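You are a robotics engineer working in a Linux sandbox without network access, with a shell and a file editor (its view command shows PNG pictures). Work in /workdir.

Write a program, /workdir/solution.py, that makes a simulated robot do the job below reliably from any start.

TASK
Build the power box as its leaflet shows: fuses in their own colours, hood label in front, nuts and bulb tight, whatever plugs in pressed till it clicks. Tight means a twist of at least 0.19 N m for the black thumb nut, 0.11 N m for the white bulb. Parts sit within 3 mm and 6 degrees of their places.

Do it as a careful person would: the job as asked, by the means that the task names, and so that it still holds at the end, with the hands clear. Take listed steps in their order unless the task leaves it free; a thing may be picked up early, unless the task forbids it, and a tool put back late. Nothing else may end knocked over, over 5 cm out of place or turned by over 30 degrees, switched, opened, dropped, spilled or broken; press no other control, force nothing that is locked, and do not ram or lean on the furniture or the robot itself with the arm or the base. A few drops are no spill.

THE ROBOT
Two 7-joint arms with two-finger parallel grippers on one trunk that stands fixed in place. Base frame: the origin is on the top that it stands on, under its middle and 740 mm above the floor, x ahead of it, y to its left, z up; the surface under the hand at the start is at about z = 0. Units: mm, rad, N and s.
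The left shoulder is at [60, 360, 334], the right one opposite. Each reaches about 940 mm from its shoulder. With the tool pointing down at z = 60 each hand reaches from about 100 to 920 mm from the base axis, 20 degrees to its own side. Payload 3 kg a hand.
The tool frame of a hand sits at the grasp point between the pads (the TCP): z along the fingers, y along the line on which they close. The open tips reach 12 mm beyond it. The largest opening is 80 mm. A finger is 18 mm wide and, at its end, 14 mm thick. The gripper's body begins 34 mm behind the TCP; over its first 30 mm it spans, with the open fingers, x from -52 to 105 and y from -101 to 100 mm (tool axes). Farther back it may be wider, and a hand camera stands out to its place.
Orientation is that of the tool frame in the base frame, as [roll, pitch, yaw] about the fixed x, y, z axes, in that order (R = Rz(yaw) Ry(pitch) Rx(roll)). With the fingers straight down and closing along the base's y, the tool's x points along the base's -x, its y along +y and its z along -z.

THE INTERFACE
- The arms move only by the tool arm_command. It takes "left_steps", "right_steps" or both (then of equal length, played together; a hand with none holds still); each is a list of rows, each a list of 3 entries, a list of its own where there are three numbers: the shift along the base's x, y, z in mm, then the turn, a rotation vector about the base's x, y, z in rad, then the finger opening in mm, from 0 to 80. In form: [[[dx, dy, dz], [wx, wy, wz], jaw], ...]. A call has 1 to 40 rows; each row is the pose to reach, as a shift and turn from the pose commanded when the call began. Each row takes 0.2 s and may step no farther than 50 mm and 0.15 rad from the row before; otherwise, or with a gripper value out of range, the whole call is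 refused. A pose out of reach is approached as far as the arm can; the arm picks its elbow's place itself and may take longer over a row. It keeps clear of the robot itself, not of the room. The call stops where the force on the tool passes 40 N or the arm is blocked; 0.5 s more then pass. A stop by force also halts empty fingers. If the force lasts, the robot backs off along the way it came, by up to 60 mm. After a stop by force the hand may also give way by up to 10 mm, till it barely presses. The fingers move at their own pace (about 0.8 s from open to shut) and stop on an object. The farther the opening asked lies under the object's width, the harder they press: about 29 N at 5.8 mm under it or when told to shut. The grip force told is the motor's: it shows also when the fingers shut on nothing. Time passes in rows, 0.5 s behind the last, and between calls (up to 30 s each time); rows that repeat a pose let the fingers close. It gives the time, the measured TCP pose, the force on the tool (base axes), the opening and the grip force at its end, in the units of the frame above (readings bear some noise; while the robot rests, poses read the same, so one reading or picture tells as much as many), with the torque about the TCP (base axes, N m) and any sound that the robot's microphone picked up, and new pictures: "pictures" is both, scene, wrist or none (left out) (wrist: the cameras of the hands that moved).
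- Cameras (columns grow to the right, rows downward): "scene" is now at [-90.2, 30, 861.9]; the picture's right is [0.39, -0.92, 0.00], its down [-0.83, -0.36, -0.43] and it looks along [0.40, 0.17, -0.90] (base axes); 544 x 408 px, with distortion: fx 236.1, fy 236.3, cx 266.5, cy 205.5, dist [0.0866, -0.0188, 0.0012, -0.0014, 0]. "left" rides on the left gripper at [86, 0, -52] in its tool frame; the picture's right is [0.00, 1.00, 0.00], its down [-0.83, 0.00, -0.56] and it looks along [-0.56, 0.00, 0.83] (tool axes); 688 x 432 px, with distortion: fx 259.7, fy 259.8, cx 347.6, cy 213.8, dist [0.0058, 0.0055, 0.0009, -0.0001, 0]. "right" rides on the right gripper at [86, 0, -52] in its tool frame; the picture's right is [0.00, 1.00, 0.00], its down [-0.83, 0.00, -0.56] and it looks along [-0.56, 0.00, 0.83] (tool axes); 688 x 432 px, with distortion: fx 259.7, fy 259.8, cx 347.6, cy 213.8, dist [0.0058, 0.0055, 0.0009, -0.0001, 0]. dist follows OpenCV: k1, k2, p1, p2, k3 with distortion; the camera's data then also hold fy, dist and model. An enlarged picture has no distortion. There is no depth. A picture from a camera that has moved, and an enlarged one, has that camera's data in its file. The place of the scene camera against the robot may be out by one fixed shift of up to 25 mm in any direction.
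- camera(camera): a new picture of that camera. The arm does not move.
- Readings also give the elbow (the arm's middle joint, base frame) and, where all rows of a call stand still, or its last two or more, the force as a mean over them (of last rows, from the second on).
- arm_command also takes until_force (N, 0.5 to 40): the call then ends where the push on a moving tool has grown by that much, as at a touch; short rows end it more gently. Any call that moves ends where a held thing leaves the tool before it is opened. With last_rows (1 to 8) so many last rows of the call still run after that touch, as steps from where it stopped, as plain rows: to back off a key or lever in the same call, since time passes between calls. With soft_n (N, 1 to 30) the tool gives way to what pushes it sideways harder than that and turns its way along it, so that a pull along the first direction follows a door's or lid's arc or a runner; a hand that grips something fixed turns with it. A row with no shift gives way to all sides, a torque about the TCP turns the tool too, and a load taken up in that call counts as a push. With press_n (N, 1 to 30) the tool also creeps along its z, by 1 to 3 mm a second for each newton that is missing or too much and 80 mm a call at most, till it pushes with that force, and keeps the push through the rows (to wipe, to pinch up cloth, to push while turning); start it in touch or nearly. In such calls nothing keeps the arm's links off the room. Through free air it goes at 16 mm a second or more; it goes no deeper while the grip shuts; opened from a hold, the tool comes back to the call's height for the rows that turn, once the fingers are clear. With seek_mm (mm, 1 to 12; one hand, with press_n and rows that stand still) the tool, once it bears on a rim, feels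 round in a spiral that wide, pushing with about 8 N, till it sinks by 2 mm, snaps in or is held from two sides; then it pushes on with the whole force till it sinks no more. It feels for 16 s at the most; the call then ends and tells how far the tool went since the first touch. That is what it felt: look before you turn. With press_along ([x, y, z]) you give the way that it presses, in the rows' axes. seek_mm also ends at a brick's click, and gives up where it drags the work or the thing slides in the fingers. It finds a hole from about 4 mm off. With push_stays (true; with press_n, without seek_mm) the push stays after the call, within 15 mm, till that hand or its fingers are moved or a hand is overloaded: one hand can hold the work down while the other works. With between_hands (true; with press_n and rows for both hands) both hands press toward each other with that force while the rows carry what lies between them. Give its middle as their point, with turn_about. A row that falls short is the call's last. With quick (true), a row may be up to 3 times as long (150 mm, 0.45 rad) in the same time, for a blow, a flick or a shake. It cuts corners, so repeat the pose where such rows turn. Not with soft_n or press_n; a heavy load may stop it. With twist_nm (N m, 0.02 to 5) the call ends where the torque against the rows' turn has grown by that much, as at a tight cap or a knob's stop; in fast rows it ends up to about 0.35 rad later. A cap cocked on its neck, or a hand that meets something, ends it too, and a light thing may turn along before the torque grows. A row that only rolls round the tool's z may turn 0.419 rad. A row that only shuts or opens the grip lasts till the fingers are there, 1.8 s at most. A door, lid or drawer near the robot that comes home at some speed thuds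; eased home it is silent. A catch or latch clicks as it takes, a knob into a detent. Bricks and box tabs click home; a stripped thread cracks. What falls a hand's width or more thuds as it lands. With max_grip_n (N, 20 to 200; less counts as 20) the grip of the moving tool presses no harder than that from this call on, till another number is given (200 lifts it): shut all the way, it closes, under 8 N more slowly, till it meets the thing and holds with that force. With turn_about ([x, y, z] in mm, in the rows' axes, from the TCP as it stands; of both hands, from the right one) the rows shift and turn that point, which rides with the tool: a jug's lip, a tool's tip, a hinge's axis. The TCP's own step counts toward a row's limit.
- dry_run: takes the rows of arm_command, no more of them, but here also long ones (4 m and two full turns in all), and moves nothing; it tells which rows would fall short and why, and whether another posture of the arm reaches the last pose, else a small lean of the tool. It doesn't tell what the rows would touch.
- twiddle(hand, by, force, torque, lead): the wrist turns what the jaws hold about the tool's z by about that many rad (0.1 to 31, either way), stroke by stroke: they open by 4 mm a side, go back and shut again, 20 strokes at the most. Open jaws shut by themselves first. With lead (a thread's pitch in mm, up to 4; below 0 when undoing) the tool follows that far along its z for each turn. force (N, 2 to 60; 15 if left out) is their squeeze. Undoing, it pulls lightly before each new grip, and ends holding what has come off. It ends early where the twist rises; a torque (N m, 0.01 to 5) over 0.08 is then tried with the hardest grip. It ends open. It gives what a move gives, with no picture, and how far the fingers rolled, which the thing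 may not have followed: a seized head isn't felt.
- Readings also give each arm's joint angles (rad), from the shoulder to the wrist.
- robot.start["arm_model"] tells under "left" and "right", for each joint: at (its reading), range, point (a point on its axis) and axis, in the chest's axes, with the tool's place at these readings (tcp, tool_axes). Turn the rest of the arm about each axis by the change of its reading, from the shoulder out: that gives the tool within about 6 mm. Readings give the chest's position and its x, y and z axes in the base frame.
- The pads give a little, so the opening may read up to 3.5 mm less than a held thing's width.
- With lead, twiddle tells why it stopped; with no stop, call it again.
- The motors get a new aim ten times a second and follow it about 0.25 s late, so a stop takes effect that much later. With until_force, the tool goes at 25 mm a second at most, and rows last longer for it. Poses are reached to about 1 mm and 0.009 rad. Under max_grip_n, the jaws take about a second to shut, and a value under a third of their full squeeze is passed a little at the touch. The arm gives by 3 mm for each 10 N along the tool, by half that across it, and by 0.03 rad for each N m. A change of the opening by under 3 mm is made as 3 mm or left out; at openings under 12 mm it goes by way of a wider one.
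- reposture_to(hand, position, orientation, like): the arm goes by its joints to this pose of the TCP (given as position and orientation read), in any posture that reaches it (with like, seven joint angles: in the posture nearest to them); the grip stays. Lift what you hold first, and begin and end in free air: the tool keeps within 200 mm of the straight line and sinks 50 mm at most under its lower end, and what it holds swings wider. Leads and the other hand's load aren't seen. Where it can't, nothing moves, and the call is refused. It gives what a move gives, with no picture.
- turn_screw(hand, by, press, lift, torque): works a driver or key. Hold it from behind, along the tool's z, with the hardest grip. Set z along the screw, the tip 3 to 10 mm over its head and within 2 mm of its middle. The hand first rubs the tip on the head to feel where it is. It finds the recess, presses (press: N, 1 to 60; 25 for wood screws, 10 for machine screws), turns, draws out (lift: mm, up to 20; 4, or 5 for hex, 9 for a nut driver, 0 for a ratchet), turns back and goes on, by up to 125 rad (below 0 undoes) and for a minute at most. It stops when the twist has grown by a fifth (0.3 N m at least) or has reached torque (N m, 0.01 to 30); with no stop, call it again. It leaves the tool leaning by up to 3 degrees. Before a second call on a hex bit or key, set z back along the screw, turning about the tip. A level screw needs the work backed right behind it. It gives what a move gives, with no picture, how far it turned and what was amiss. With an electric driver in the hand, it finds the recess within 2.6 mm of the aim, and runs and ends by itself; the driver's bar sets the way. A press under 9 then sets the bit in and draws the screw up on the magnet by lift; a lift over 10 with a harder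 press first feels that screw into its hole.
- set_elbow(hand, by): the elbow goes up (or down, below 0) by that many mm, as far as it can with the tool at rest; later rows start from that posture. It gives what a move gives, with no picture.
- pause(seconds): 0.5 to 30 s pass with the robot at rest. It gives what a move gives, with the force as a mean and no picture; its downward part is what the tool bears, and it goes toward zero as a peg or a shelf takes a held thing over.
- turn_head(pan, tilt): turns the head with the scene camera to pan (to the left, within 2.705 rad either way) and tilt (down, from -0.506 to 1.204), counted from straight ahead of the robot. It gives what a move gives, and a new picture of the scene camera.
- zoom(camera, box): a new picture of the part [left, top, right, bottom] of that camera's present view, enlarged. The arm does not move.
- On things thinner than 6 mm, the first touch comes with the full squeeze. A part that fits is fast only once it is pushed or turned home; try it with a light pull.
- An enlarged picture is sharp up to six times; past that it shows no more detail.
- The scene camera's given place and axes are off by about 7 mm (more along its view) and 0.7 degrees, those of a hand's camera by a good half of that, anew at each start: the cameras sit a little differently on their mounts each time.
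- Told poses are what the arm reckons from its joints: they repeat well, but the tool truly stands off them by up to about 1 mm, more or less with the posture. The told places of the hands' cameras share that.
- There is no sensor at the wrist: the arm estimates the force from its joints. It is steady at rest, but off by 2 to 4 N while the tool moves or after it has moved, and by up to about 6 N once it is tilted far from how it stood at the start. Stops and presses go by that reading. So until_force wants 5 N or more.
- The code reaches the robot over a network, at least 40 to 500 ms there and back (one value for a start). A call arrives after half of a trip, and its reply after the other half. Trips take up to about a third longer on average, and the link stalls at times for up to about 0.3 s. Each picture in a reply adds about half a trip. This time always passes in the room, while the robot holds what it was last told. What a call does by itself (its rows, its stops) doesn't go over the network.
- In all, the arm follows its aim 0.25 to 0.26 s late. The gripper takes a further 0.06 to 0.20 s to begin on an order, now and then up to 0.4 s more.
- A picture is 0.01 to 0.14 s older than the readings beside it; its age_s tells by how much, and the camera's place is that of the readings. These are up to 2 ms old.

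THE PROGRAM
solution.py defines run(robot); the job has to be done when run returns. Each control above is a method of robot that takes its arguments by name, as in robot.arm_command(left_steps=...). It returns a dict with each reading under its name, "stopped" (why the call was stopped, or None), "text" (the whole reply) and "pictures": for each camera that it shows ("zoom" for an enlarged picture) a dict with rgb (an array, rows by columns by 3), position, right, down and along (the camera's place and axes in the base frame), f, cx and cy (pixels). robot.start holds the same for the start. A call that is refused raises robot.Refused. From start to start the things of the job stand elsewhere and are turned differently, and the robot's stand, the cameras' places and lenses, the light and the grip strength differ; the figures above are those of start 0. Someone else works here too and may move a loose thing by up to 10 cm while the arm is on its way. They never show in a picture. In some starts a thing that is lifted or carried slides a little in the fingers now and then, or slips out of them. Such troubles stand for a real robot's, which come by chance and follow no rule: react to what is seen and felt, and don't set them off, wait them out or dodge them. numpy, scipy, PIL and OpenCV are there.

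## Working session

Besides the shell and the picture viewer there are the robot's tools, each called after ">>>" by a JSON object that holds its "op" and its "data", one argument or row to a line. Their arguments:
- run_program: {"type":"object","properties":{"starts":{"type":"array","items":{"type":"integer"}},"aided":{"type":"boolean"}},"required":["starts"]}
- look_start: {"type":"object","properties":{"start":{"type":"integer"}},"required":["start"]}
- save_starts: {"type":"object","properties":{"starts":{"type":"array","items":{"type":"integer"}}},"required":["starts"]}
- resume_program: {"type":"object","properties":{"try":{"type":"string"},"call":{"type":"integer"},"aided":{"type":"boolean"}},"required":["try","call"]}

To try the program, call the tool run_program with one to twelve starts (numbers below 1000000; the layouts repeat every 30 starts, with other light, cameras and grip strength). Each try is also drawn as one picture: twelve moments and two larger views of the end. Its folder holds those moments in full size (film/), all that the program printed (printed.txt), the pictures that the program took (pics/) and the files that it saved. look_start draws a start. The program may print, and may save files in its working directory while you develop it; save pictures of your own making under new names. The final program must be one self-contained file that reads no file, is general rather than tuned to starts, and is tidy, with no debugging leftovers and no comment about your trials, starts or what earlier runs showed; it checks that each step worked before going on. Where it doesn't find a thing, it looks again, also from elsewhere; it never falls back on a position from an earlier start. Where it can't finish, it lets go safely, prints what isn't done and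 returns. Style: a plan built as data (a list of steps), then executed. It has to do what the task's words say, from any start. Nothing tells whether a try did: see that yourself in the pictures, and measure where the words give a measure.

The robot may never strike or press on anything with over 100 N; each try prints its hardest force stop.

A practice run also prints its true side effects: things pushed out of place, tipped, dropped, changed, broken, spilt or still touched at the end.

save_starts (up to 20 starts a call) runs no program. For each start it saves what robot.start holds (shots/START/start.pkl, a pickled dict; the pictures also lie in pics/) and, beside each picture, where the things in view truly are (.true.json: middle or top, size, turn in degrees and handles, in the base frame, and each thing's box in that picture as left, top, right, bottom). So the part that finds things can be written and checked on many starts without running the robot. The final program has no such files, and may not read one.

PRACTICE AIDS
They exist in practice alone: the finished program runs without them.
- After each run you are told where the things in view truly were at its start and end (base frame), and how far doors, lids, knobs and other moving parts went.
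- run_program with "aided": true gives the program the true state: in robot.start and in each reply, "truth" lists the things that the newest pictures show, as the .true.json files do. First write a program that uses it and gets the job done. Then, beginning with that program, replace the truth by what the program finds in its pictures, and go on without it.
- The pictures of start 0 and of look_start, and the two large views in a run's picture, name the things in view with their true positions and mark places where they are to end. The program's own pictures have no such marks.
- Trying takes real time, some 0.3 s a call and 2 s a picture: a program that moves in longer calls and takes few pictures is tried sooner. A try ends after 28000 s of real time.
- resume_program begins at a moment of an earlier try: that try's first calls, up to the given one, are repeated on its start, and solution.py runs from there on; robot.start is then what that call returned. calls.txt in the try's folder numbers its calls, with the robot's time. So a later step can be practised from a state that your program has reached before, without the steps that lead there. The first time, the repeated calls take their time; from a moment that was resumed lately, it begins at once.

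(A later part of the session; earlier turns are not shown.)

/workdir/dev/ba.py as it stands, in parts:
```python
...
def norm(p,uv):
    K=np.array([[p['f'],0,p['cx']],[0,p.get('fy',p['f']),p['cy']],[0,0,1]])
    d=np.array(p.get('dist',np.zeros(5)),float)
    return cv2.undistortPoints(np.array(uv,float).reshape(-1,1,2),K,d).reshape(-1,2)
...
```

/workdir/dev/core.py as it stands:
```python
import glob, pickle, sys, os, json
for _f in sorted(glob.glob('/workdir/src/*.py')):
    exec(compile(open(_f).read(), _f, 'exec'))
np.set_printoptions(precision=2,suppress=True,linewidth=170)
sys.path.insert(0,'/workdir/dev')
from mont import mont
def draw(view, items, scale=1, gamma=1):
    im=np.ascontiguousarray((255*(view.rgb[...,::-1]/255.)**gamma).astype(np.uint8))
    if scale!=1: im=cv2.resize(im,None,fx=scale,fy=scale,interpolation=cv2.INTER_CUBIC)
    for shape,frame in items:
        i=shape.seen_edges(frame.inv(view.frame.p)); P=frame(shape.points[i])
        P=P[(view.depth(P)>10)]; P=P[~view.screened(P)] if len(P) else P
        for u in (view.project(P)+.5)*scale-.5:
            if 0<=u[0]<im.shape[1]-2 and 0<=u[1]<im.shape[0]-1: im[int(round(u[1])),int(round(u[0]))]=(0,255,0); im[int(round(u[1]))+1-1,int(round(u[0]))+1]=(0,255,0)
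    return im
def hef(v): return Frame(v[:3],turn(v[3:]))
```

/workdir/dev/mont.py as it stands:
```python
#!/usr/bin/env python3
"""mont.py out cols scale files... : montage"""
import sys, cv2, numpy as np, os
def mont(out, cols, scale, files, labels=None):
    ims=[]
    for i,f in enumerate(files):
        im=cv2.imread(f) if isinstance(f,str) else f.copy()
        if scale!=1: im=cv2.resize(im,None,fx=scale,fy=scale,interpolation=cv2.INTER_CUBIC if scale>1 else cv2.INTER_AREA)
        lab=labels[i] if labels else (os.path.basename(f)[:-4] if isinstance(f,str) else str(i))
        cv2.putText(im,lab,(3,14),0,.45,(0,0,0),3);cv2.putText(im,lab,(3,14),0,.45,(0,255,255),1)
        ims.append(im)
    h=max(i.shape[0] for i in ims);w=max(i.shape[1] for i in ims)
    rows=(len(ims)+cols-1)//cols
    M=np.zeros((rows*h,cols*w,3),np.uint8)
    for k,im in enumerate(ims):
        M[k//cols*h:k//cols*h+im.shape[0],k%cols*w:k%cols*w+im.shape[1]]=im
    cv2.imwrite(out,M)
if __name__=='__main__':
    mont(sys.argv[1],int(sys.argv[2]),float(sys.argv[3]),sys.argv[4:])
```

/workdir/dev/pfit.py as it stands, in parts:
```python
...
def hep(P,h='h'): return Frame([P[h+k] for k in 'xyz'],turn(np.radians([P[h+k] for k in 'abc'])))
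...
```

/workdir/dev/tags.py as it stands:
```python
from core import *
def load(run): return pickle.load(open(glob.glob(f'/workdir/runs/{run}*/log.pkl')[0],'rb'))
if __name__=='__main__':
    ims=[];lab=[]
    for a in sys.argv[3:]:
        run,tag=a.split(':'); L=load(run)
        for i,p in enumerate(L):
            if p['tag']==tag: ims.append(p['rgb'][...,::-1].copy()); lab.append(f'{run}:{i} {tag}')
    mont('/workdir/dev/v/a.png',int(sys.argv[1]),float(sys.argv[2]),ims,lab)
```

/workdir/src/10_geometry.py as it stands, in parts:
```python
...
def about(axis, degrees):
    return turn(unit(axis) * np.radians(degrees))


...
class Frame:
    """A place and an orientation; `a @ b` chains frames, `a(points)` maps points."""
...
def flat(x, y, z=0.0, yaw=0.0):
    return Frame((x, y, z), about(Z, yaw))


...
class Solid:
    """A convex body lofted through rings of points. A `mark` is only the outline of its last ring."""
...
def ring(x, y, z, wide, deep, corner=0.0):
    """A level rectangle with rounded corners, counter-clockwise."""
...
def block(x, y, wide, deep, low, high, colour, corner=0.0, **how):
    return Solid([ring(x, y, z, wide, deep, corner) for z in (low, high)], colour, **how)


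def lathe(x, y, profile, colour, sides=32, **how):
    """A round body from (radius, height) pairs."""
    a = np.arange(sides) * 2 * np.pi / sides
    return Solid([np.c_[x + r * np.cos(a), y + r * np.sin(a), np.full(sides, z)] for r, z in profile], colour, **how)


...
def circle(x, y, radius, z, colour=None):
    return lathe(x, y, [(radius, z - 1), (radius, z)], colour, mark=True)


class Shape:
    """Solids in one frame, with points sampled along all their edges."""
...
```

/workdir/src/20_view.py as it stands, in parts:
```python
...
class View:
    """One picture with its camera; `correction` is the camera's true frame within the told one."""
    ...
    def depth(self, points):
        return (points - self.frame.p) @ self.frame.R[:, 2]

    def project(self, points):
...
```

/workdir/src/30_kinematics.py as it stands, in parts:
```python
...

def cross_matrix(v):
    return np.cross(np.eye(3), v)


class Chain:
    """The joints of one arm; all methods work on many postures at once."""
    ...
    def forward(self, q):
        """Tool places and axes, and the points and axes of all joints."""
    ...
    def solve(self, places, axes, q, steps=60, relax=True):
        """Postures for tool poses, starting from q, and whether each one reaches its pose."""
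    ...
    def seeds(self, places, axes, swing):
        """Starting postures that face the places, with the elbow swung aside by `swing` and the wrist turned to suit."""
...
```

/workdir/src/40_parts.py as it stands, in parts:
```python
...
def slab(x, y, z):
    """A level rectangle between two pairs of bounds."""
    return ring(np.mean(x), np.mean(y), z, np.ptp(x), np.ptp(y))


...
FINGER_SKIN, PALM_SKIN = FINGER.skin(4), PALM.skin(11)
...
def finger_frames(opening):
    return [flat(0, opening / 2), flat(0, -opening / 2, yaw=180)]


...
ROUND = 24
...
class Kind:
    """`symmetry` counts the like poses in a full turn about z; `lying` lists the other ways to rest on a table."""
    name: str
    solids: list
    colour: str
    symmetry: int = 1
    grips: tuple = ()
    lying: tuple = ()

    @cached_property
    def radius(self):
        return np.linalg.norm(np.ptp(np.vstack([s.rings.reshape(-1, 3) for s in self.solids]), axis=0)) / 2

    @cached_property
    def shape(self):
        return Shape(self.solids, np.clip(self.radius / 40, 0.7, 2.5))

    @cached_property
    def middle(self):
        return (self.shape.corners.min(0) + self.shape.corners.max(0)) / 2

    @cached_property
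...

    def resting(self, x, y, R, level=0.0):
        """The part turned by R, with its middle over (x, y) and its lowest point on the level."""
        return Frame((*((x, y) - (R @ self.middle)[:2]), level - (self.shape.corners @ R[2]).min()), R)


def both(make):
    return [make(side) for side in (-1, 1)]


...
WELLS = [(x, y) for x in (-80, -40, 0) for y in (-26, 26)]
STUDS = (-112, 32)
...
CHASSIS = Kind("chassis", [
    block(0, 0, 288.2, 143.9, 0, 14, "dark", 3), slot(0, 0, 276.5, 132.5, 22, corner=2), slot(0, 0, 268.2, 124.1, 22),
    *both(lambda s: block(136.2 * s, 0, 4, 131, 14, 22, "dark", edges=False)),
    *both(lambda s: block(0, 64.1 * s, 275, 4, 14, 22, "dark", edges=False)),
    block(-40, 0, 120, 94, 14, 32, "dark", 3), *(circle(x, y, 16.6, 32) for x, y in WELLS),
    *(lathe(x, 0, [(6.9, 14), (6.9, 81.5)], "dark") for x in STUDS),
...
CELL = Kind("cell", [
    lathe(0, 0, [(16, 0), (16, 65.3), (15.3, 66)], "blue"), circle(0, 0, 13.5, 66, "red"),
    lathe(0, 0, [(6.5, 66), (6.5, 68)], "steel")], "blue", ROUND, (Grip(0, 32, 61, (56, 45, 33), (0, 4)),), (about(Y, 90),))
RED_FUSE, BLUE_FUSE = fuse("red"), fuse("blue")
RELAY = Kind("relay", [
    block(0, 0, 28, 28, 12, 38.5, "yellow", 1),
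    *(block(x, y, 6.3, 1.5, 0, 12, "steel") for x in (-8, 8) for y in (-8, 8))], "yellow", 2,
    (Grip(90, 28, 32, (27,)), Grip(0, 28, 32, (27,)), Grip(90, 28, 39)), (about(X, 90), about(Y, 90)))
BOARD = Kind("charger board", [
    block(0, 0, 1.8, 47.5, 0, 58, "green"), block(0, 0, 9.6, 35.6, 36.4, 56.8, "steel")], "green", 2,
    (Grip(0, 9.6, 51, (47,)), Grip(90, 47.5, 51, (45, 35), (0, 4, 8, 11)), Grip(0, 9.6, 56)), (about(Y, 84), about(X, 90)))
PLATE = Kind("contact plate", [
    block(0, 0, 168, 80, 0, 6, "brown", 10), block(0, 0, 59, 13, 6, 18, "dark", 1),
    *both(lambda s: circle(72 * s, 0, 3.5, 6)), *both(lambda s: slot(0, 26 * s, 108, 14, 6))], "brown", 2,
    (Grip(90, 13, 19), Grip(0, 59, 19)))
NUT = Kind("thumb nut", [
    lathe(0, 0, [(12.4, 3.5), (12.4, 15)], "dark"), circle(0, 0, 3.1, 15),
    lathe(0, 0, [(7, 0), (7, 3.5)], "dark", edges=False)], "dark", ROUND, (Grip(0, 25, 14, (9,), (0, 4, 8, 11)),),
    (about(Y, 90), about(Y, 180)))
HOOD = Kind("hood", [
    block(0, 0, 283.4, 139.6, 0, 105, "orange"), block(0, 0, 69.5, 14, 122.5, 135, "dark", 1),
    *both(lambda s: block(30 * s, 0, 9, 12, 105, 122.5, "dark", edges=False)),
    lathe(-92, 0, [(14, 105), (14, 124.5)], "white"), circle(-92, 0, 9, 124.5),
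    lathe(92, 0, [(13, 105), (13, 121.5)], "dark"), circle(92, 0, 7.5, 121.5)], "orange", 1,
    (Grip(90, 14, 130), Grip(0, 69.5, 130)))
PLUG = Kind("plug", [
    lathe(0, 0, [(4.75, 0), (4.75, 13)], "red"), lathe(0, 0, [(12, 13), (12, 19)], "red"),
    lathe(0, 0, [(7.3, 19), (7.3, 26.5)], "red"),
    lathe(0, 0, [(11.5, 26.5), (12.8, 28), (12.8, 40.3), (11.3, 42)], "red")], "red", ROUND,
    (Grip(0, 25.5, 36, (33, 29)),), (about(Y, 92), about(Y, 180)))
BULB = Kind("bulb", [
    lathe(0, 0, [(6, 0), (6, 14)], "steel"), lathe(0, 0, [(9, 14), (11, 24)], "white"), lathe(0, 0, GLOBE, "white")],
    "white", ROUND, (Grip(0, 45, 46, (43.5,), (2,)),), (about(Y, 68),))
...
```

```bash
cd /workdir/dev && cat > t.py <<'EOF'
from tags import *
st=pickle.load(open('/workdir/shots/13/start.pkl','rb'))
ch=Frame(st['chest position'],np.array(st['chest axes']).T)
ims=[]
v=View(st['pictures']['scene']); im=cv2.resize(v.rgb[...,::-1],None,fx=2,fy=2,interpolation=cv2.INTER_CUBIC)
for h in('left','right'):
    c=Chain(st['arm_model'][h],ch); q=np.array([st[h+'_joint angles']]); p,R,P,A=[a[0] for a in c.forward(q)]
    print(h,q,p,'\n',np.c_[P,A],c.low,c.high)
    B=[(P[1]+60*s*A[1],62) for s in(-1,1)]+[(P[3]+60*s*A[3],62) for s in(-1,1)]+[(P[4]-d*A[4],62) for d in(310,210)]+[(P[4]-d*A[4]+80*A[5],30) for d in(200,130,60)]+[(P[5]+d*A[5],52) for d in(-10,70)]+[(P[6]+d*A[6],45) for d in(-60,80)]
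    for x,r in B:
        u=(v.project(x)+.5)*2; cv2.circle(im,tuple(int(a) for a in u),int(2*r*v.focal[0]/v.depth(x)),(0,0,255),1)
cv2.imwrite('v/b.png',im)
L=[p for p in load('008_start29') if p['tag']=='mast']+[p for p in load('007') if p['tag']=='mast']
mont('v/c.png',2,.63,[p['rgb'][...,::-1].copy() for p in L[:6]])
a=cv2.imread('v/c.png'); cv2.imwrite('v/a.png',np.hstack([im,cv2.resize(a,(a.shape[1],816))]))
EOF
rm -f v/a.png; python t.py
```

```text
left [[ 0.1  -0.15  0.04  2.27  0.01  1.02  0.14]] [547.18 290.69 322.63] 
 [[ 60.   360.   334.     0.     0.    -1.  ]
 [ 60.   360.   334.     0.1    0.99   0.  ]
 [ 11.84 364.96 646.32   0.15  -0.02  -0.99]
 [ 92.55 353.59 658.98   0.14   0.99   0.01]
 [459.85 302.7  529.53  -0.85   0.12   0.52]
 [459.85 302.7  529.53   0.14   0.99  -0.  ]
 [547.07 290.71 422.63  -0.     0.     1.  ]] [-2.86 -1.73 -2.86  0.1  -2.86 -0.58 -3.65] [2.86 1.73 2.86 3.04 2.86 3.12 2.08]
right [[ 0.01  0.35 -0.01  1.84  0.01  0.95 -0.  ]] [ 694.23 -359.27  240.39] 
 [[  60.   -360.    334.      0.      0.      1.  ]
 [  60.   -360.    334.     -0.01    1.      0.  ]
 [ 168.03 -358.67  630.99    0.34    0.      0.94]
 [ 245.53 -358.78  602.78   -0.      1.     -0.  ]
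 [ 606.32 -359.08  447.42    0.81   -0.     -0.58]
 [ 606.32 -359.08  447.42    0.      1.      0.  ]
 [ 694.28 -359.27  340.39   -0.      0.     -1.  ]] [-2.86 -1.73 -2.86  0.1  -2.86 -0.58 -3.65] [2.86 1.73 2.86 3.04 2.86 3.12 2.08]
```

View /workdir/dev/v/a.png

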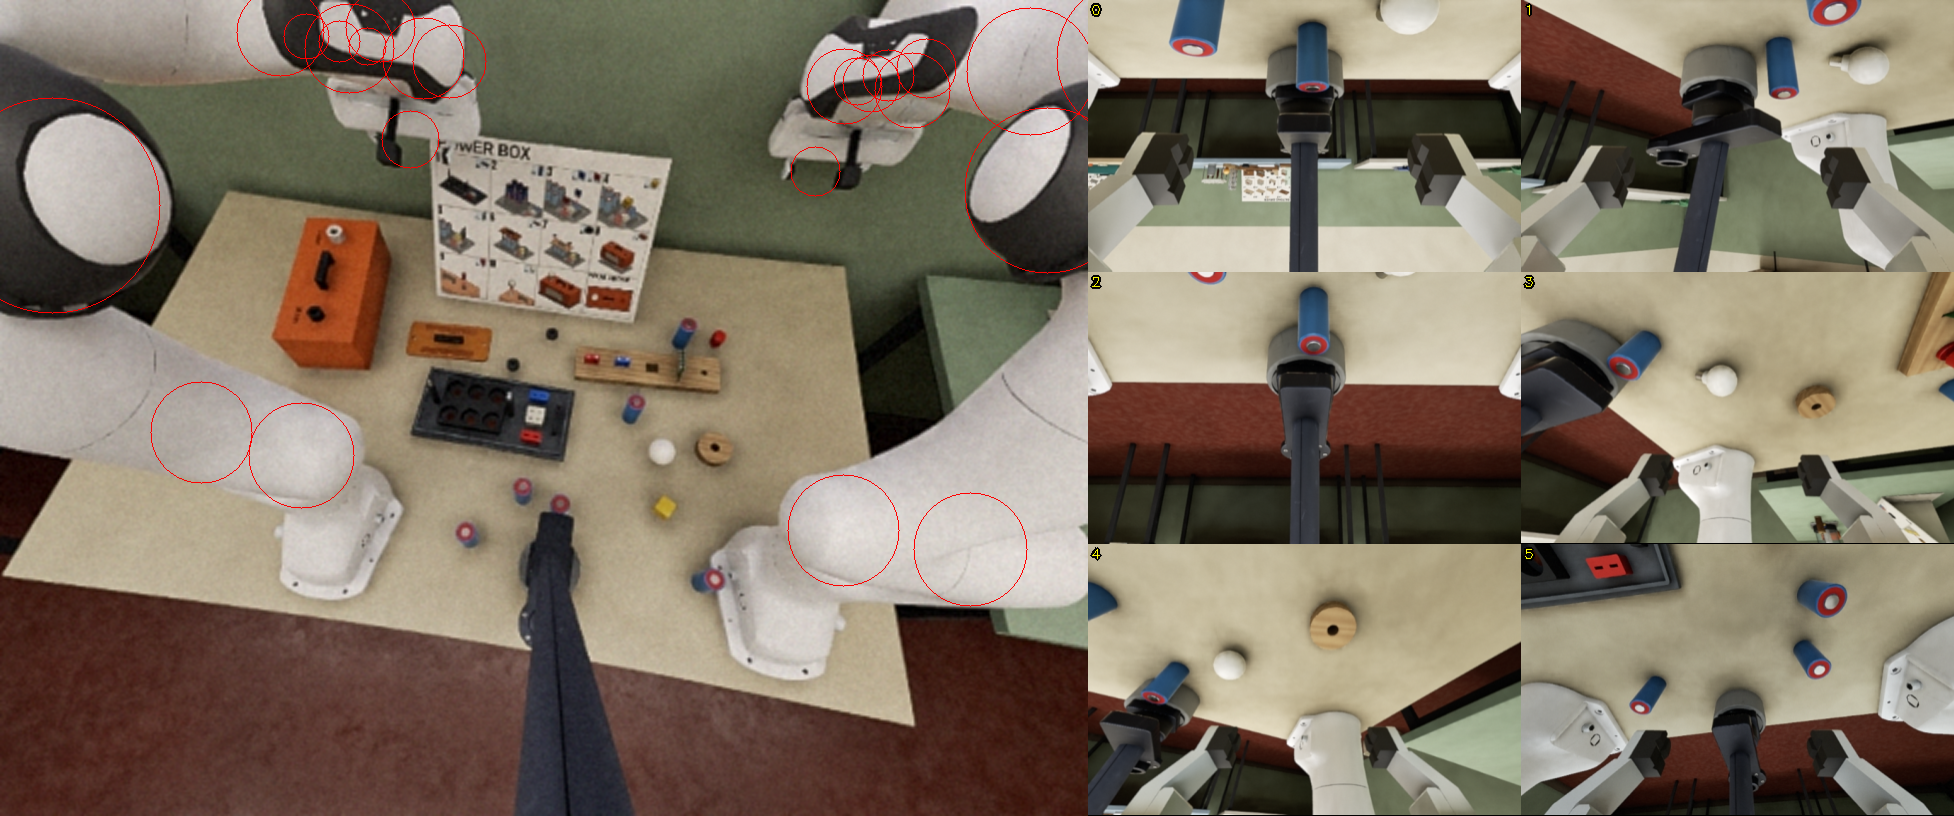

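```bash
cd /workdir/dev && cat > t.py <<'EOF'
from tags import *
from pfit import hep
HE=json.load(open('/workdir/dev/he.json'))
M=Shape([lathe(0,0,[(52,0),(52,45)],None),block(-20,0,150,60,80,100,None),Solid([ring(-5,0,100,36,30),ring(-60,0,700,36,30)],None)],2)
B=Shape([block(-42,0,226,190,0,15,None,20),block(-40,0,210,150,15,60,None,30),lathe(0,0,[(68,15),(58,140),(58,250)],None)],2)
L=[(p,hep(HE['008_start29right'])) for p in load('008_start29') if p['tag']=='mast']+[(p,hep(HE['007_start16right'])) for p in load('007') if p['tag']=='mast']
ims=[draw(View(p,he),[(M,Frame()),(B,flat(60,360)),(B,flat(60,-360))],1,.5) for p,he in L]
mont('v/a.png',3,.9,[ims[i] for i in (0,1,2,3,5,6)])
EOF
rm -f v/a.png; python t.py
```

```text
(no output)
```

View /workdir/dev/v/a.png

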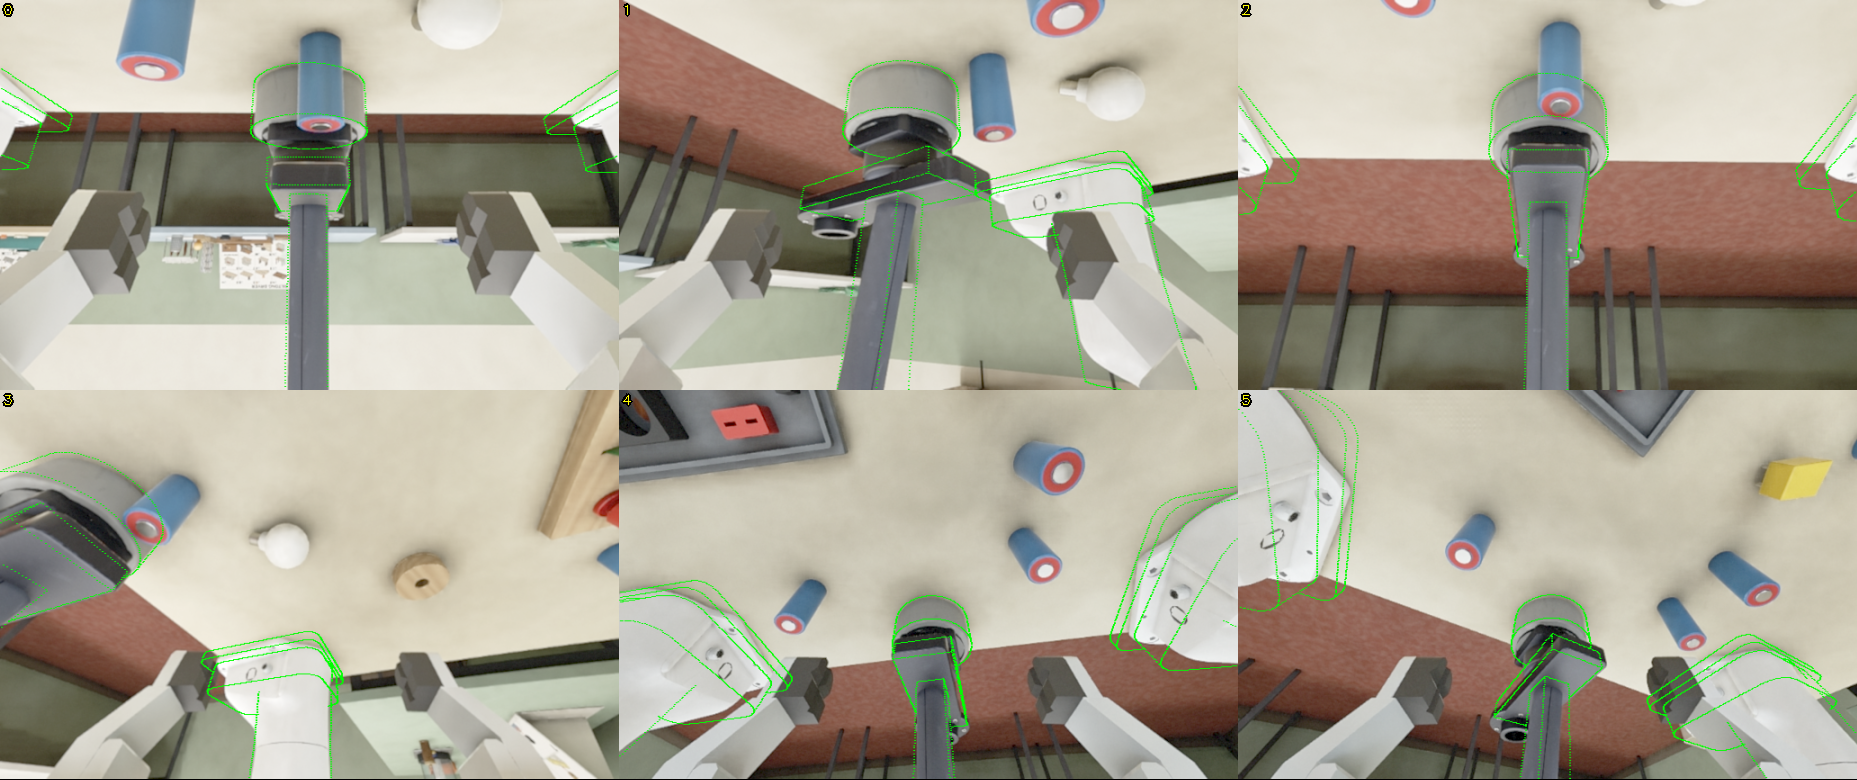

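```bash
cd /workdir && cat >> src/30_kinematics.py <<'EOF'

    def balls(self, q):
        """Centres of balls of LINK_RADIUS that cover the arm from its elbow to its wrist."""
        p, R, points, axes = self.forward(q)
        elbow, wrist = points[:, 3], points[:, 4]
        return np.stack([points[:, 2], elbow + 55 * axes[:, 3], elbow - 55 * axes[:, 3],
                         *(wrist + t * (elbow - wrist) for t in (0.25, 0.5, 0.75)),
                         wrist + 55 * axes[:, 5], wrist - 55 * axes[:, 5], p - 200 * R[:, :, 2]], 1)
EOF
python - <<'EOF'
s=open('/workdir/src/30_kinematics.py').read()
s=s.replace("def cross_matrix","LINK_RADIUS = 65\n\n\ndef cross_matrix")
open('/workdir/src/30_kinematics.py','w').write(s)
EOF
cat >> src/40_parts.py <<'EOF'
LEAFLET = Kind("leaflet", [Solid([slab((0.571 * z, 190 - 0.11 * z), (-211, 211), z) for z in np.linspace(0, 266, 12)],
                                 "white")], "white")
MOUNTS = Kind("robot's feet", [
    lathe(0, 0, [(53, 0), (53, 48)], None, edges=False), block(-20, 0, 156, 62, 0, 102, None, edges=False),
    *both(lambda s: block(18, 360 * s, 226, 190, 0, 18, None, 40, edges=False)),
    *both(lambda s: block(25, 360 * s, 210, 150, 0, 70, None, 50, edges=False))], None)
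MAST = ((-5, 0, 100), (-80, 0, 860), 24)
EOF
cat > src/60_room.py <<'EOF'


# ---------------------------------------------------------------------------
# Keeping clear
# ---------------------------------------------------------------------------

def placed(points, places, axes):
    """The same points in each of many frames."""
    return points @ axes.transpose(0, 2, 1) + places[:, None]


def stacked(frames):
    return np.array([f.p for f in frames]).reshape(-1, 3), np.array([f.R for f in frames]).reshape(-1, 3, 3)


def finger_skin(opening):
    return np.vstack([f(FINGER_SKIN) for f in finger_frames(opening)])


class Room:
    """Obstacles: things as maps of their heights, and the robot's tall bodies as rods (end, end, radius)."""

    CORNER, SIZE = np.array([-400, -1000]), (2000, 1400)

    def __init__(self, items, rods):
        self.rods, self.maps, self.outlines = rods, {}, []
        for kind, frame in items:
            for solid in (s for s in kind.solids if not s.mark):
                rings = frame(solid.rings)
                for layer in zip(rings[:-1], rings[1:]):
                    points = np.vstack(layer)
                    hull = cv2.convexHull(np.round((points[:, :2] - self.CORNER) * 16).astype(np.int32))
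                    self.outlines.append((points[:, 2].max(), hull))
        self.outlines.sort(key=lambda outline: outline[0])

    def heights(self, points, margin):
        """The greatest height within `margin` of each point's place."""
        if margin not in self.maps:
            self.maps[margin] = grid = np.zeros(self.SIZE, np.float32)
            for top, hull in self.outlines:
                cv2.fillConvexPoly(grid, hull, top, shift=4)
                cv2.polylines(grid, [hull], True, top, max(1, int(2 * margin - 1)), shift=4)
        cells = np.clip(points[..., :2] - self.CORNER + 0.5, 0, np.array(self.SIZE[::-1]) - 1).astype(int)
        return self.maps[margin][cells[..., 1], cells[..., 0]]

    def over(self, points, beside, above):
        return (points[..., 2] - self.heights(points, beside) > above).all(-1)

    def off_rods(self, points, margin):
        free = np.ones(len(points), bool)
        for a, b, radius in self.rods:
            offsets, span = points - a, np.subtract(b, a)
            offsets -= np.clip(offsets @ span / max(span @ span, 1), 0, 1)[..., None] * span
            free &= np.einsum("nij,nij->ni", offsets, offsets).min(1) > (radius + margin) ** 2
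        return free

    def fits_hand(self, places, axes, opening, margin, drop=1.5):
        """Whether the fingers keep `margin` aside and `drop` above everything, and the palm somewhat more."""
        free = self.over(placed(finger_skin(opening), places, axes), margin, drop)
        palm = placed(PALM_SKIN, places[free], axes[free])
        free[free] = self.over(palm, margin + 2, max(drop, margin + 2)) & self.off_rods(palm[:, ::3], margin + 6)
        return free

    def crowding(self, places, axes, opening):
        """A cost for each pose of the hand: nothing with ample room, infinite where it would touch."""
        cost = np.full(len(places), np.inf)
        left = np.arange(len(places))
        for margin, price in ((1.5, 3.0), (4, 1.0), (9, 0.3), (16, 0.0)):
            left = left[self.fits_hand(places[left], axes[left], opening, margin)]
            cost[left] = price
        return cost

    def fits_arm(self, chain, q):
        balls = chain.balls(q)
        return self.over(balls, LINK_RADIUS, LINK_RADIUS) & self.off_rods(balls, LINK_RADIUS + 5)


def postures(chain, room, places, axes, rise=0.0):
    """The least awkward clear posture for each tool pose, from which the tool can also rise, and its cost."""
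    best, cost = np.zeros((len(places), 7)), np.full(len(places), np.inf)
    for swings in ((0,), (1, -1), (1.9, -1.9)):
        todo = np.flatnonzero((cost > 0.8) & (np.linalg.norm(places - chain.shoulder, axis=1) < 960))
        if len(todo) == 0:
            break
        index = np.tile(todo, len(swings))
        q = np.vstack([chain.seeds(places[todo], axes[todo], swing) for swing in swings])
        q, good = chain.solve(places[index], axes[index], q, 45)
        good &= (chain.margin(q) > 0.08) & room.fits_arm(chain, q)
        if rise and good.any():
            above, reached = chain.solve(places[index[good]] + rise * Z, axes[index[good]], q[good], 12, relax=False)
            good[good] = reached & (chain.margin(above) > 0.05) & room.fits_arm(chain, above)
        for i, posture, strain in zip(index[good], q[good], chain.strain(q[good])[0]):
            if strain < cost[i]:
                best[i], cost[i] = posture, strain
    return best, cost


def swings_clear(chain, room, start, end, opening, load):
    """Whether the arm, with the points of its load, can go straight by its joints between two postures."""
    q = start + np.linspace(0, 1, 5 + int(np.abs(end - start).max() / 0.035))[:, None] * (end - start)
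    places, axes, _, _ = chain.forward(q)
    under_way = np.minimum(np.abs(q - start).max(1), np.abs(q - end).max(1)) > 0.12
    for some, margin in ((slice(None), 4), (under_way, 16)):
        cargo = placed(load, places[some], axes[some])
        if not (room.fits_hand(places[some], axes[some], opening, margin, margin).all()
                and room.over(cargo, margin, margin).all() and room.off_rods(cargo, margin).all()):
            return False
    return room.fits_arm(chain, q).all()


def mild_swings(chain, start, end):
    """Postures that cut a swing into parts in which the tool strays little from a straight line."""
    places = chain.forward(start + np.linspace(0, 1, 15)[:, None] * (end - start))[0]
    line = places[0] + np.linspace(0, 1, 15)[:, None] * (places[-1] - places[0])
    if np.linalg.norm(places - line, axis=1).max() < 140 and places[:, 2].min() > line[:, 2].min() - 30:
        return [end]
    return mild_swings(chain, start, (start + end) / 2) + mild_swings(chain, (start + end) / 2, end)


def find_route(chain, room, start, end, opening, load):
    """How far to rise straight up, and the postures to swing through to a place straight above the end's."""
    ends = np.array([start, end])
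    places, axes, _, _ = chain.forward(ends)
    lifted = []
    for level in np.r_[0, np.arange(places[:, 2].min() + 30, 480, 35)]:
        rises = np.maximum(0, level - places[:, 2])
        q, reached = chain.solve(places + rises[:, None] * Z, axes, ends, 15, relax=False)
        if level and not (reached.all() and room.fits_arm(chain, q).all()
                          and room.fits_hand(places + rises[:, None] * Z, axes, opening, 1.5).all()):
            break
        lifted.append((rises[0], *q))
        if swings_clear(chain, room, *q, opening, load):
            return rises[0], mild_swings(chain, *q)
    draws = np.random.default_rng(0).normal(size=(150, 7)) * np.linspace(0.1, 0.8, 150)[:, None]
    for k, draw in enumerate(draws):
        rise, a, b = lifted[-1 - k % min(3, len(lifted))]
        via = np.clip((a + b) / 2 + draw, chain.low + 0.1, chain.high - 0.1)
        if swings_clear(chain, room, a, via, opening, load) and swings_clear(chain, room, via, b, opening, load):
            return rise, mild_swings(chain, a, via) + mild_swings(chain, via, b)
    return None


# ---------------------------------------------------------------------------
# Choosing grasps
# ---------------------------------------------------------------------------

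JAW_ROOM = 6
HOVER = 60


class Holds:
    """All ways to hold a kind of part, as tool frames in the part's frame.

    Holds of one family differ only by the part's symmetry, so one may end what another began."""

    def __init__(self, kind):
        frames, self.grips, prices, pitches = [], [], [], []
        for rank, grip in enumerate(kind.grips):
            stations = [(0, grip.height, 0, 0.0)] + [
                (pitch, height, depth, 3 + abs(pitch) / 60 + 0.3 * k + depth / 5) for pitch in np.arange(-172.5, 181, 7.5)
                for k, height in enumerate(grip.slanted) for depth in grip.depths]
            for (pitch, height, depth, price), flip in itertools.product(stations, (0, 180)[:1 + kind.symmetry % 2]):
                R = about(Z, grip.across + 90 + flip) @ about(Y, 180 + pitch)
                hold = Frame(height * Z - depth * R[:, 2], R)
                if hold.inv(kind.shape.corners)[:, 2].min() > -31:
                    frames += [spin @ hold for spin in kind.spins]
                    self.grips.append(grip)
                    prices.append(price + 1.2 * rank)
                    pitches.append(price > 0)
        self.places, self.axes = stacked(frames)
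        self.family = np.arange(len(frames)) // kind.symmetry
        self.price, self.slanted = np.array(prices), np.array(pitches)
        self.width = np.array([grip.width for grip in self.grips])[self.family]


@dataclass
class Way:
    """A pose of one arm's tool at a part, with the posture for it."""
    cost: float
    arm: "Arm"
    tool: Frame
    q: np.ndarray
    grip: Grip = None
    slanted: bool = False


class Stop:
    """A part at one pose, and the holds that each arm can take on it there."""

    def __init__(self, kind, frame, rooms, slanted):
        if kind.symmetry == ROUND and abs(frame.R[2, 2]) < 0.999:
            frame = frame @ flat(0, 0, yaw=np.degrees(np.arctan2(-frame.R[2, 0], frame.R[2, 1])))
        self.frame, self.rooms, self.holds = frame, rooms, kind.holds
        self.places, self.axes = frame(self.holds.places), frame.R @ self.holds.axes
        level = np.abs(self.axes[:, 2, 1]) < (0.17 if kind.symmetry == ROUND else 0.6)
        usable = level & (self.axes[:, 2, 2] < -0.2) & (slanted | ~self.holds.slanted[self.holds.family])
        self.costs, self.solved = {}, {arm: {} for arm in rooms}
        for arm, room in rooms.items():
            self.costs[arm] = cost = np.full(len(usable), np.inf)
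            near = usable & (np.linalg.norm(self.places - arm.chain.shoulder, axis=1) < 960)
            for width in np.unique(self.holds.width[near]):
                some = near & (self.holds.width == width)
                cost[some] = room.crowding(self.places[some], self.axes[some], width + JAW_ROOM)
            cost += 1 + self.axes[:, 2, 2]

    def family_costs(self, arm):
        return self.costs[arm].reshape(len(self.holds.price), -1).min(1)

    def ways(self, arm, families):
        """For each of these families the ways in which the arm can take one of its holds."""
        solved, cost = self.solved[arm], self.costs[arm]
        todo = np.flatnonzero(np.isfinite(cost) & np.isin(self.holds.family, [f for f in families if f not in solved]))
        solved.update({f: [] for f in families if f not in solved})
        for i, q, strain in zip(todo, *postures(arm.chain, self.rooms[arm], self.places[todo], self.axes[todo], HOVER)):
            f, tool = self.holds.family[i], Frame(self.places[i], self.axes[i])
            if np.isfinite(strain) and not arm.shuns(tool):
                solved[f].append(Way(cost[i] + strain, arm, tool, q, self.holds.grips[f], self.holds.slanted[f]))
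        return [solved[f] for f in families]


def best_transfer(start, end):
    """The cheapest (cost, way to take, way to leave) of carrying a part between two stops; None if there is none."""
    best = (np.inf, None, None)
    for arm in start.rooms:
        floor = start.holds.price + start.family_costs(arm) + end.family_costs(arm)
        order = np.argsort(floor)[:np.isfinite(floor).sum()]
        for families in np.split(order, range(24, len(order), 24)):
            if len(families) == 0 or floor[families[0]] > best[0] - 1:
                break
            for f, takes, leaves in zip(families, start.ways(arm, families), end.ways(arm, families)):
                for take, leave in itertools.product(takes, leaves):
                    cost = (start.holds.price[f] + take.cost + leave.cost + 0.1 * np.abs(take.q - leave.q).max()
                            + 0.05 * np.abs(take.q - arm.q).max() + 0.3 * arm.parked)
                    if cost < best[0]:
                        best = (cost, take, leave)
    return best
EOF
python - <<'EOF'
s=open('/workdir/src/40_parts.py').read()
s=s.replace('''    def resting(self''','''    @cached_property
    def holds(self):
        return Holds(self)

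    def resting(self''')
open('/workdir/src/40_parts.py','w').write(s)
EOF
cd dev && cat > tr.py <<'EOF'
"""truth helpers"""
from core import *
KINDS={'chassis':CHASSIS,'cell':CELL,'red fuse':RED_FUSE,'blue fuse':BLUE_FUSE,'relay':RELAY,'board':BOARD,'plate':PLATE,'nut':NUT,'hood':HOOD,'plug':PLUG,'bulb':BULB}
def kind_of(n): return next(k for s,k in KINDS.items() if s in n)
def truth(s): return json.load(open(f'/workdir/shots/{s%30}/pics/000_scene.true.json'))['things']
def tframe(t):
    k=kind_of(t['name']); return k,flat(t['centre'][0],t['centre'][1],t['foot_top_z'][0],t['yaw'])
EOF
python - <<'EOF'
from tr import *
import time
class A:
    parked=True
    def __init__(s,st,h):
        s.side=h; s.chain=Chain(st['arm_model'][h],Frame(st['chest position'],np.array(st['chest axes']).T)); s.q=np.array(st[h+'_joint angles'])
    def shuns(s,t): return False
st=pickle.load(open('/workdir/shots/0/start.pkl','rb')); arms=[A(st,h) for h in('left','right')]
rods=[MAST]+[((60,y,60),(60,y,334),66) for y in(-360,360)]
for s in range(30):
    T=[t for t in truth(s)]; items=[tframe(t) for t in T]; C=[f for k,f in items if k is CHASSIS][0]
    seats={CELL:[flat(x,y,14) for x,y in WELLS],RED_FUSE:[flat(78,-42,18)],BLUE_FUSE:[flat(78,42,18)],RELAY:[flat(78,0,18)],BOARD:[flat(119.1,0,16)],PLATE:[flat(-40,0,82)],NUT:[flat(x,0,88) for x in STUDS],HOOD:[flat(0,0,14)],PLUG:[flat(92,0,122.5)],BULB:[flat(-92,0,126)]}
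    out=[];t0=time.time(); todo=list(range(len(items)))
    for kind,ss in seats.items():
        for seat in ss:
            c=[i for i in todo if items[i][0] is kind]
            if not c: continue
            i=c[0]; todo.remove(i)
            if T[i]['tilt']<10:
                room=Room([it for j,it in enumerate(items) if j!=i]+[(MOUNTS,Frame())],rods); rooms={a:room for a in arms}
                b=best_transfer(Stop(kind,items[i][1],rooms,False),Stop(kind,C@seat,rooms,False)); tag=''
                if b[0]>6:
                    S,E=Stop(kind,items[i][1],rooms,True),Stop(kind,C@seat,rooms,True); b=best_transfer(S,E)
                    tag='*' if b[1] and b[1].slanted else ''
                    if not b[1]: tag='[%s|%s]'%tuple(''.join(a.side[0] for a in arms if any(x.ways(a,np.flatnonzero(np.isfinite(x.family_costs(a)))))) for x in(S,E))
                if b[0]>2.5: out.append('%s%s:%s%.1f%s'%(kind.name[:5],items[i][1].p[:2].astype(int),b[1].arm.side[0] if b[1] else '',b[0],tag))
            items[i]=(kind,C@seat)
    print(s,C.p[:2],'%.0fs'%(time.time()-t0),' '.join(out),flush=True)
EOF
```

```text
0 [252. 179.] 9s cell[94 80]:r4.1* cell[  84 -116]:r5.4* cell[542 -62]:r3.4 hood[387 592]:inf[l|r]
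1 [ 216. -108.] 5s cell[ 421 -642]:r4.1 cell[ 240 -607]:r3.3 blue [ 434 -371]:l4.9* relay[ 302 -486]:r8.6* charg[ 432 -480]:r8.8*
2 [302. 302.] 11s cell[89 86]:r4.3* cell[365 100]:r3.5 cell[ 222 -145]:r4.7* cell[237  78]:r3.5 charg[445 -89]:r5.4* conta[460 348]:inf[l|r] hood[208 616]:inf[l|r]
3 [257. 284.] 4s cell[267 -86]:r2.6 cell[ 484 -161]:r3.5 hood[243 630]:inf[l|r]
4 [305. 250.] 4s cell[177 183]:r3.5 cell[206 -94]:r4.6 blue [456 -35]:l7.2* conta[455 419]:inf[l|r] hood[280 590]:inf[l|r]
5 [147. -34.] 12s cell[ 254 -490]:r7.1* cell[ 274 -421]:l6.8* blue [ 469 -425]:r6.3* relay[ 290 -311]:l6.9* bulb[ 361 -596]:r4.9*
6 [312.  78.] 5s cell[  49 -115]:l7.0* cell[ 283 -196]:l3.5 hood[273 470]:inf[|lr]
7 [ 170. -103.] 10s cell[ 287 -546]:r2.5 charg[ 451 -415]:r6.3* hood[335 275]:l2.6 plug[ 451 -467]:r5.0* bulb[ 275 -431]:l4.2*
8 [206. 177.] 4s relay[ 340 -339]:r3.8 hood[315 505]:inf[l|r]
9 [236. 118.] 8s cell[115  47]:r4.1* cell[ 138 -144]:l4.9* cell[ 162 -212]:l3.8 cell[ 276 -188]:l5.0
10 [300. 179.] 9s cell[ 305 -361]:r4.7* cell[ 127 -230]:l5.4* cell[187  17]:r3.5 cell[ 262 -158]:r2.7 cell[107 -28]:r5.1 hood[286 546]:l3.6
11 [204. 124.] 4s blue [457 -60]:r3.8 charg[ 457 -168]:r4.8 hood[334 545]:inf[l|r]
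12 [257. 200.] 6s cell[ 130 -218]:l5.0* cell[307   6]:r3.5 cell[122 176]:r3.5 hood[260 591]:inf[l|r]
13 [267. 141.] 9s cell[  21 -250]:r7.0* cell[ 31 140]:r2.9 cell[98 -4]:r6.8 cell[117  62]:r5.7*
14 [ 226. -168.] 15s cell[ 326 -499]:r5.1* cell[ 328 -415]:l4.0* cell[ 222 -626]:r5.1* cell[ 376 -183]:l3.4 cell[ 484 -669]:r5.5* relay[ 387 -473]:r4.5 bulb[ 365 -584]:r5.1*
15 [208.  64.] 6s cell[  46 -228]:l4.2* cell[ 225 -357]:l3.0 cell[ 607 -133]:r3.5 plug[ 334 -286]:r2.5
16 [311. 176.] 4s cell[ 113 -126]:l3.2
17 [314. 205.] 8s cell[ 214 -291]:l5.4* cell[99 46]:l4.7 cell[ 277 -104]:r4.1
18 [260. 230.] 5s cell[ 175 -107]:l3.1 cell[143  18]:r3.6 blue [425 -54]:r10.6* relay[  30 -227]:inf[lr|lr] hood[241 598]:inf[l|r]
19 [301. 239.] 7s cell[108  25]:r4.6* cell[ 263 -285]:l5.1 conta[463 360]:inf[l|r] hood[276 610]:inf[l|r]
20 [258. 131.] 8s cell[ 162 -142]:r4.8* cell[97 47]:r4.6* cell[328 -64]:r3.5 cell[ 272 -175]:l4.7 hood[314 535]:l3.3
21 [218. 111.] 4s cell[ 310 -248]:l5.0 relay[188 -98]:r3.3 charg[ 430 -305]:r4.2 hood[364 477]:l3.0
22 [261. 180.] 7s cell[ 173 -104]:l4.7* cell[266 -86]:r3.9 hood[286 520]:inf[|r]
23 [290. 148.] 7s cell[ 269 -367]:r4.8* cell[ 151 -246]:l2.9 cell[ 492 -336]:r3.5 blue [ 460 -162]:l7.7* hood[291 569]:l3.1
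24 [279. 163.] 7s cell[101 -15]:r3.9 cell[269 -49]:r3.6 cell[ 334 -396]:r4.6* cell[323 -52]:r3.4
25 [298. -39.] 5s cell[ 320 -595]:r3.9 cell[ 232 -566]:r7.4* relay[ 579 -473]:r2.9 charg[ 461 -374]:r2.8
26 [227. 138.] 8s cell[ 610 -100]:r3.5 cell[ 258 -344]:l7.8* conta[467 381]:l3.4 hood[277 479]:inf[|r]
27 [264. 253.] 9s cell[ 105 -116]:r5.0* cell[ 245 -147]:r2.8 cell[ 540 -195]:r3.5 relay[41 94]:r9.4* hood[269 594]:inf[l|r]
28 [214. 103.] 8s cell[ 178 -150]:r7.6* relay[ 540 -125]:r5.0 hood[256 490]:inf[|lr]
29 [309. 243.] 5s cell[88 -8]:r3.9 cell[559  16]:r3.4 cell[ 502 -229]:r3.4 conta[451 390]:inf[l|r] hood[471 648]:inf[l|r]
```

```bash
cd /workdir/dev && python - <<'EOF'
from tr import *
st=pickle.load(open('/workdir/shots/0/start.pkl','rb'))
rods=[MAST]+[((60,y,60),(60,y,334),66) for y in(-360,360)]
room=Room([(MOUNTS,Frame())],rods)
rng=np.random.default_rng(0)
for h in('left',):
  c=Chain(st['arm_model'][h],Frame(st['chest position'],np.array(st['chest axes']).T))
  for z in(30,130,230):
    for r in(140,170,200,230,260,290):
        n=400; P=np.tile([60+r,360,z],(n,1)).astype(float); A=np.array([about(Z,a)@about(Y,180) for a in rng.uniform(0,360,n)])
        q,ok=c.solve(P,A,rng.uniform(c.low,c.high,(n,7)),100); ok&=c.margin(q)>.03; f=ok&room.fits_arm(c,q)
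        s=c.strain(q)[0]+1e3*~f; i=s.argmin()
        q2,c2=postures(c,room,P[:24],A[:24]);q3,c3=postures(c,room,P[:24],A[:24],60)
        print(z,r,ok.sum(),f.sum(),'%.2f'%s[i],q[i] if f[i] else '','elbow',c.forward(q[i:i+1])[2][0,3].round(0),'| mine %d %.2f  rise %d'%(np.isfinite(c2).sum(),c2.min(),np.isfinite(c3).sum()))
EOF
```

```text
30 140 105 105 1.87 [ 0.56  0.22 -0.19  2.99  2.58  0.08 -3.3 ] elbow [193. 296. 625.] | mine 0 inf  rise 0
30 170 130 130 1.25 [ 0.32  0.24 -0.02  2.91  2.54  0.01 -3.03] elbow [208. 313. 622.] | mine 23 1.25  rise 0
30 200 204 204 0.86 [-0.11  0.27 -0.14  2.82 -2.52 -0.06  1.58] elbow [222. 389. 616.] | mine 1 0.86  rise 0
30 230 232 232 0.64 [ 0.04  0.31 -0.29  2.77 -2.33 -0.12  0.93] elbow [231. 377. 612.] | mine 0 inf  rise 0
30 260 239 238 0.54 [ 0.28  0.36 -0.54  2.73 -2.07 -0.21  1.38] elbow [242. 352. 605.] | mine 24 0.78  rise 14
30 290 233 231 0.58 [ 0.61  0.27 -0.3   2.86  1.29  0.08 -1.65] elbow [204. 288. 618.] | mine 24 0.59  rise 24
130 140 0 0 1002.77  elbow [-265.  360.  369.] | mine 0 inf  rise 0
130 170 42 42 2.45 [ 1.09 -0.3  -0.86  2.95  2.61 -0.45 -3.1 ] elbow [ 96. 426. 652.] | mine 0 inf  rise 0
130 200 48 48 2.20 [-1.33 -0.27  1.12  2.85 -2.59 -0.47  0.69] elbow [120. 294. 648.] | mine 0 inf  rise 0
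130 230 46 46 2.29 [-1.6  -0.26  1.41  2.76 -2.57 -0.49 -1.05] elbow [143. 293. 643.] | mine 0 inf  rise 0
130 260 43 43 2.44 [ 1.27  0.25 -1.44  2.66 -2.61 -0.51 -3.29] elbow [165. 298. 637.] | mine 0 inf  rise 0
130 290 216 128 1.66 [ 1.06 -1.   -1.43  2.95 -1.31  1.03 -0.47] elbow [  4. 626. 516.] | mine 20 1.66  rise 20
230 140 0 0 1002.77  elbow [-265.  358.  369.] | mine 0 inf  rise 0
230 170 0 0 1002.77  elbow [-265.  361.  369.] | mine 0 inf  rise 0
230 200 0 0 1002.86  elbow [-214.  239.  465.] | mine 0 inf  rise 0
230 230 0 0 1001.83  elbow [-162.  498.  530.] | mine 0 inf  rise 0
230 260 191 78 1.48 [ 0.94 -1.41 -1.05  2.98 -1.04  1.49  0.12] elbow [-63. 649. 424.] | mine 0 inf  rise 0
230 290 194 97 1.02 [ 1.06 -1.38 -1.12  2.89 -1.09  1.5   0.52] elbow [-23. 662. 428.] | mine 23 1.04  rise 23
```

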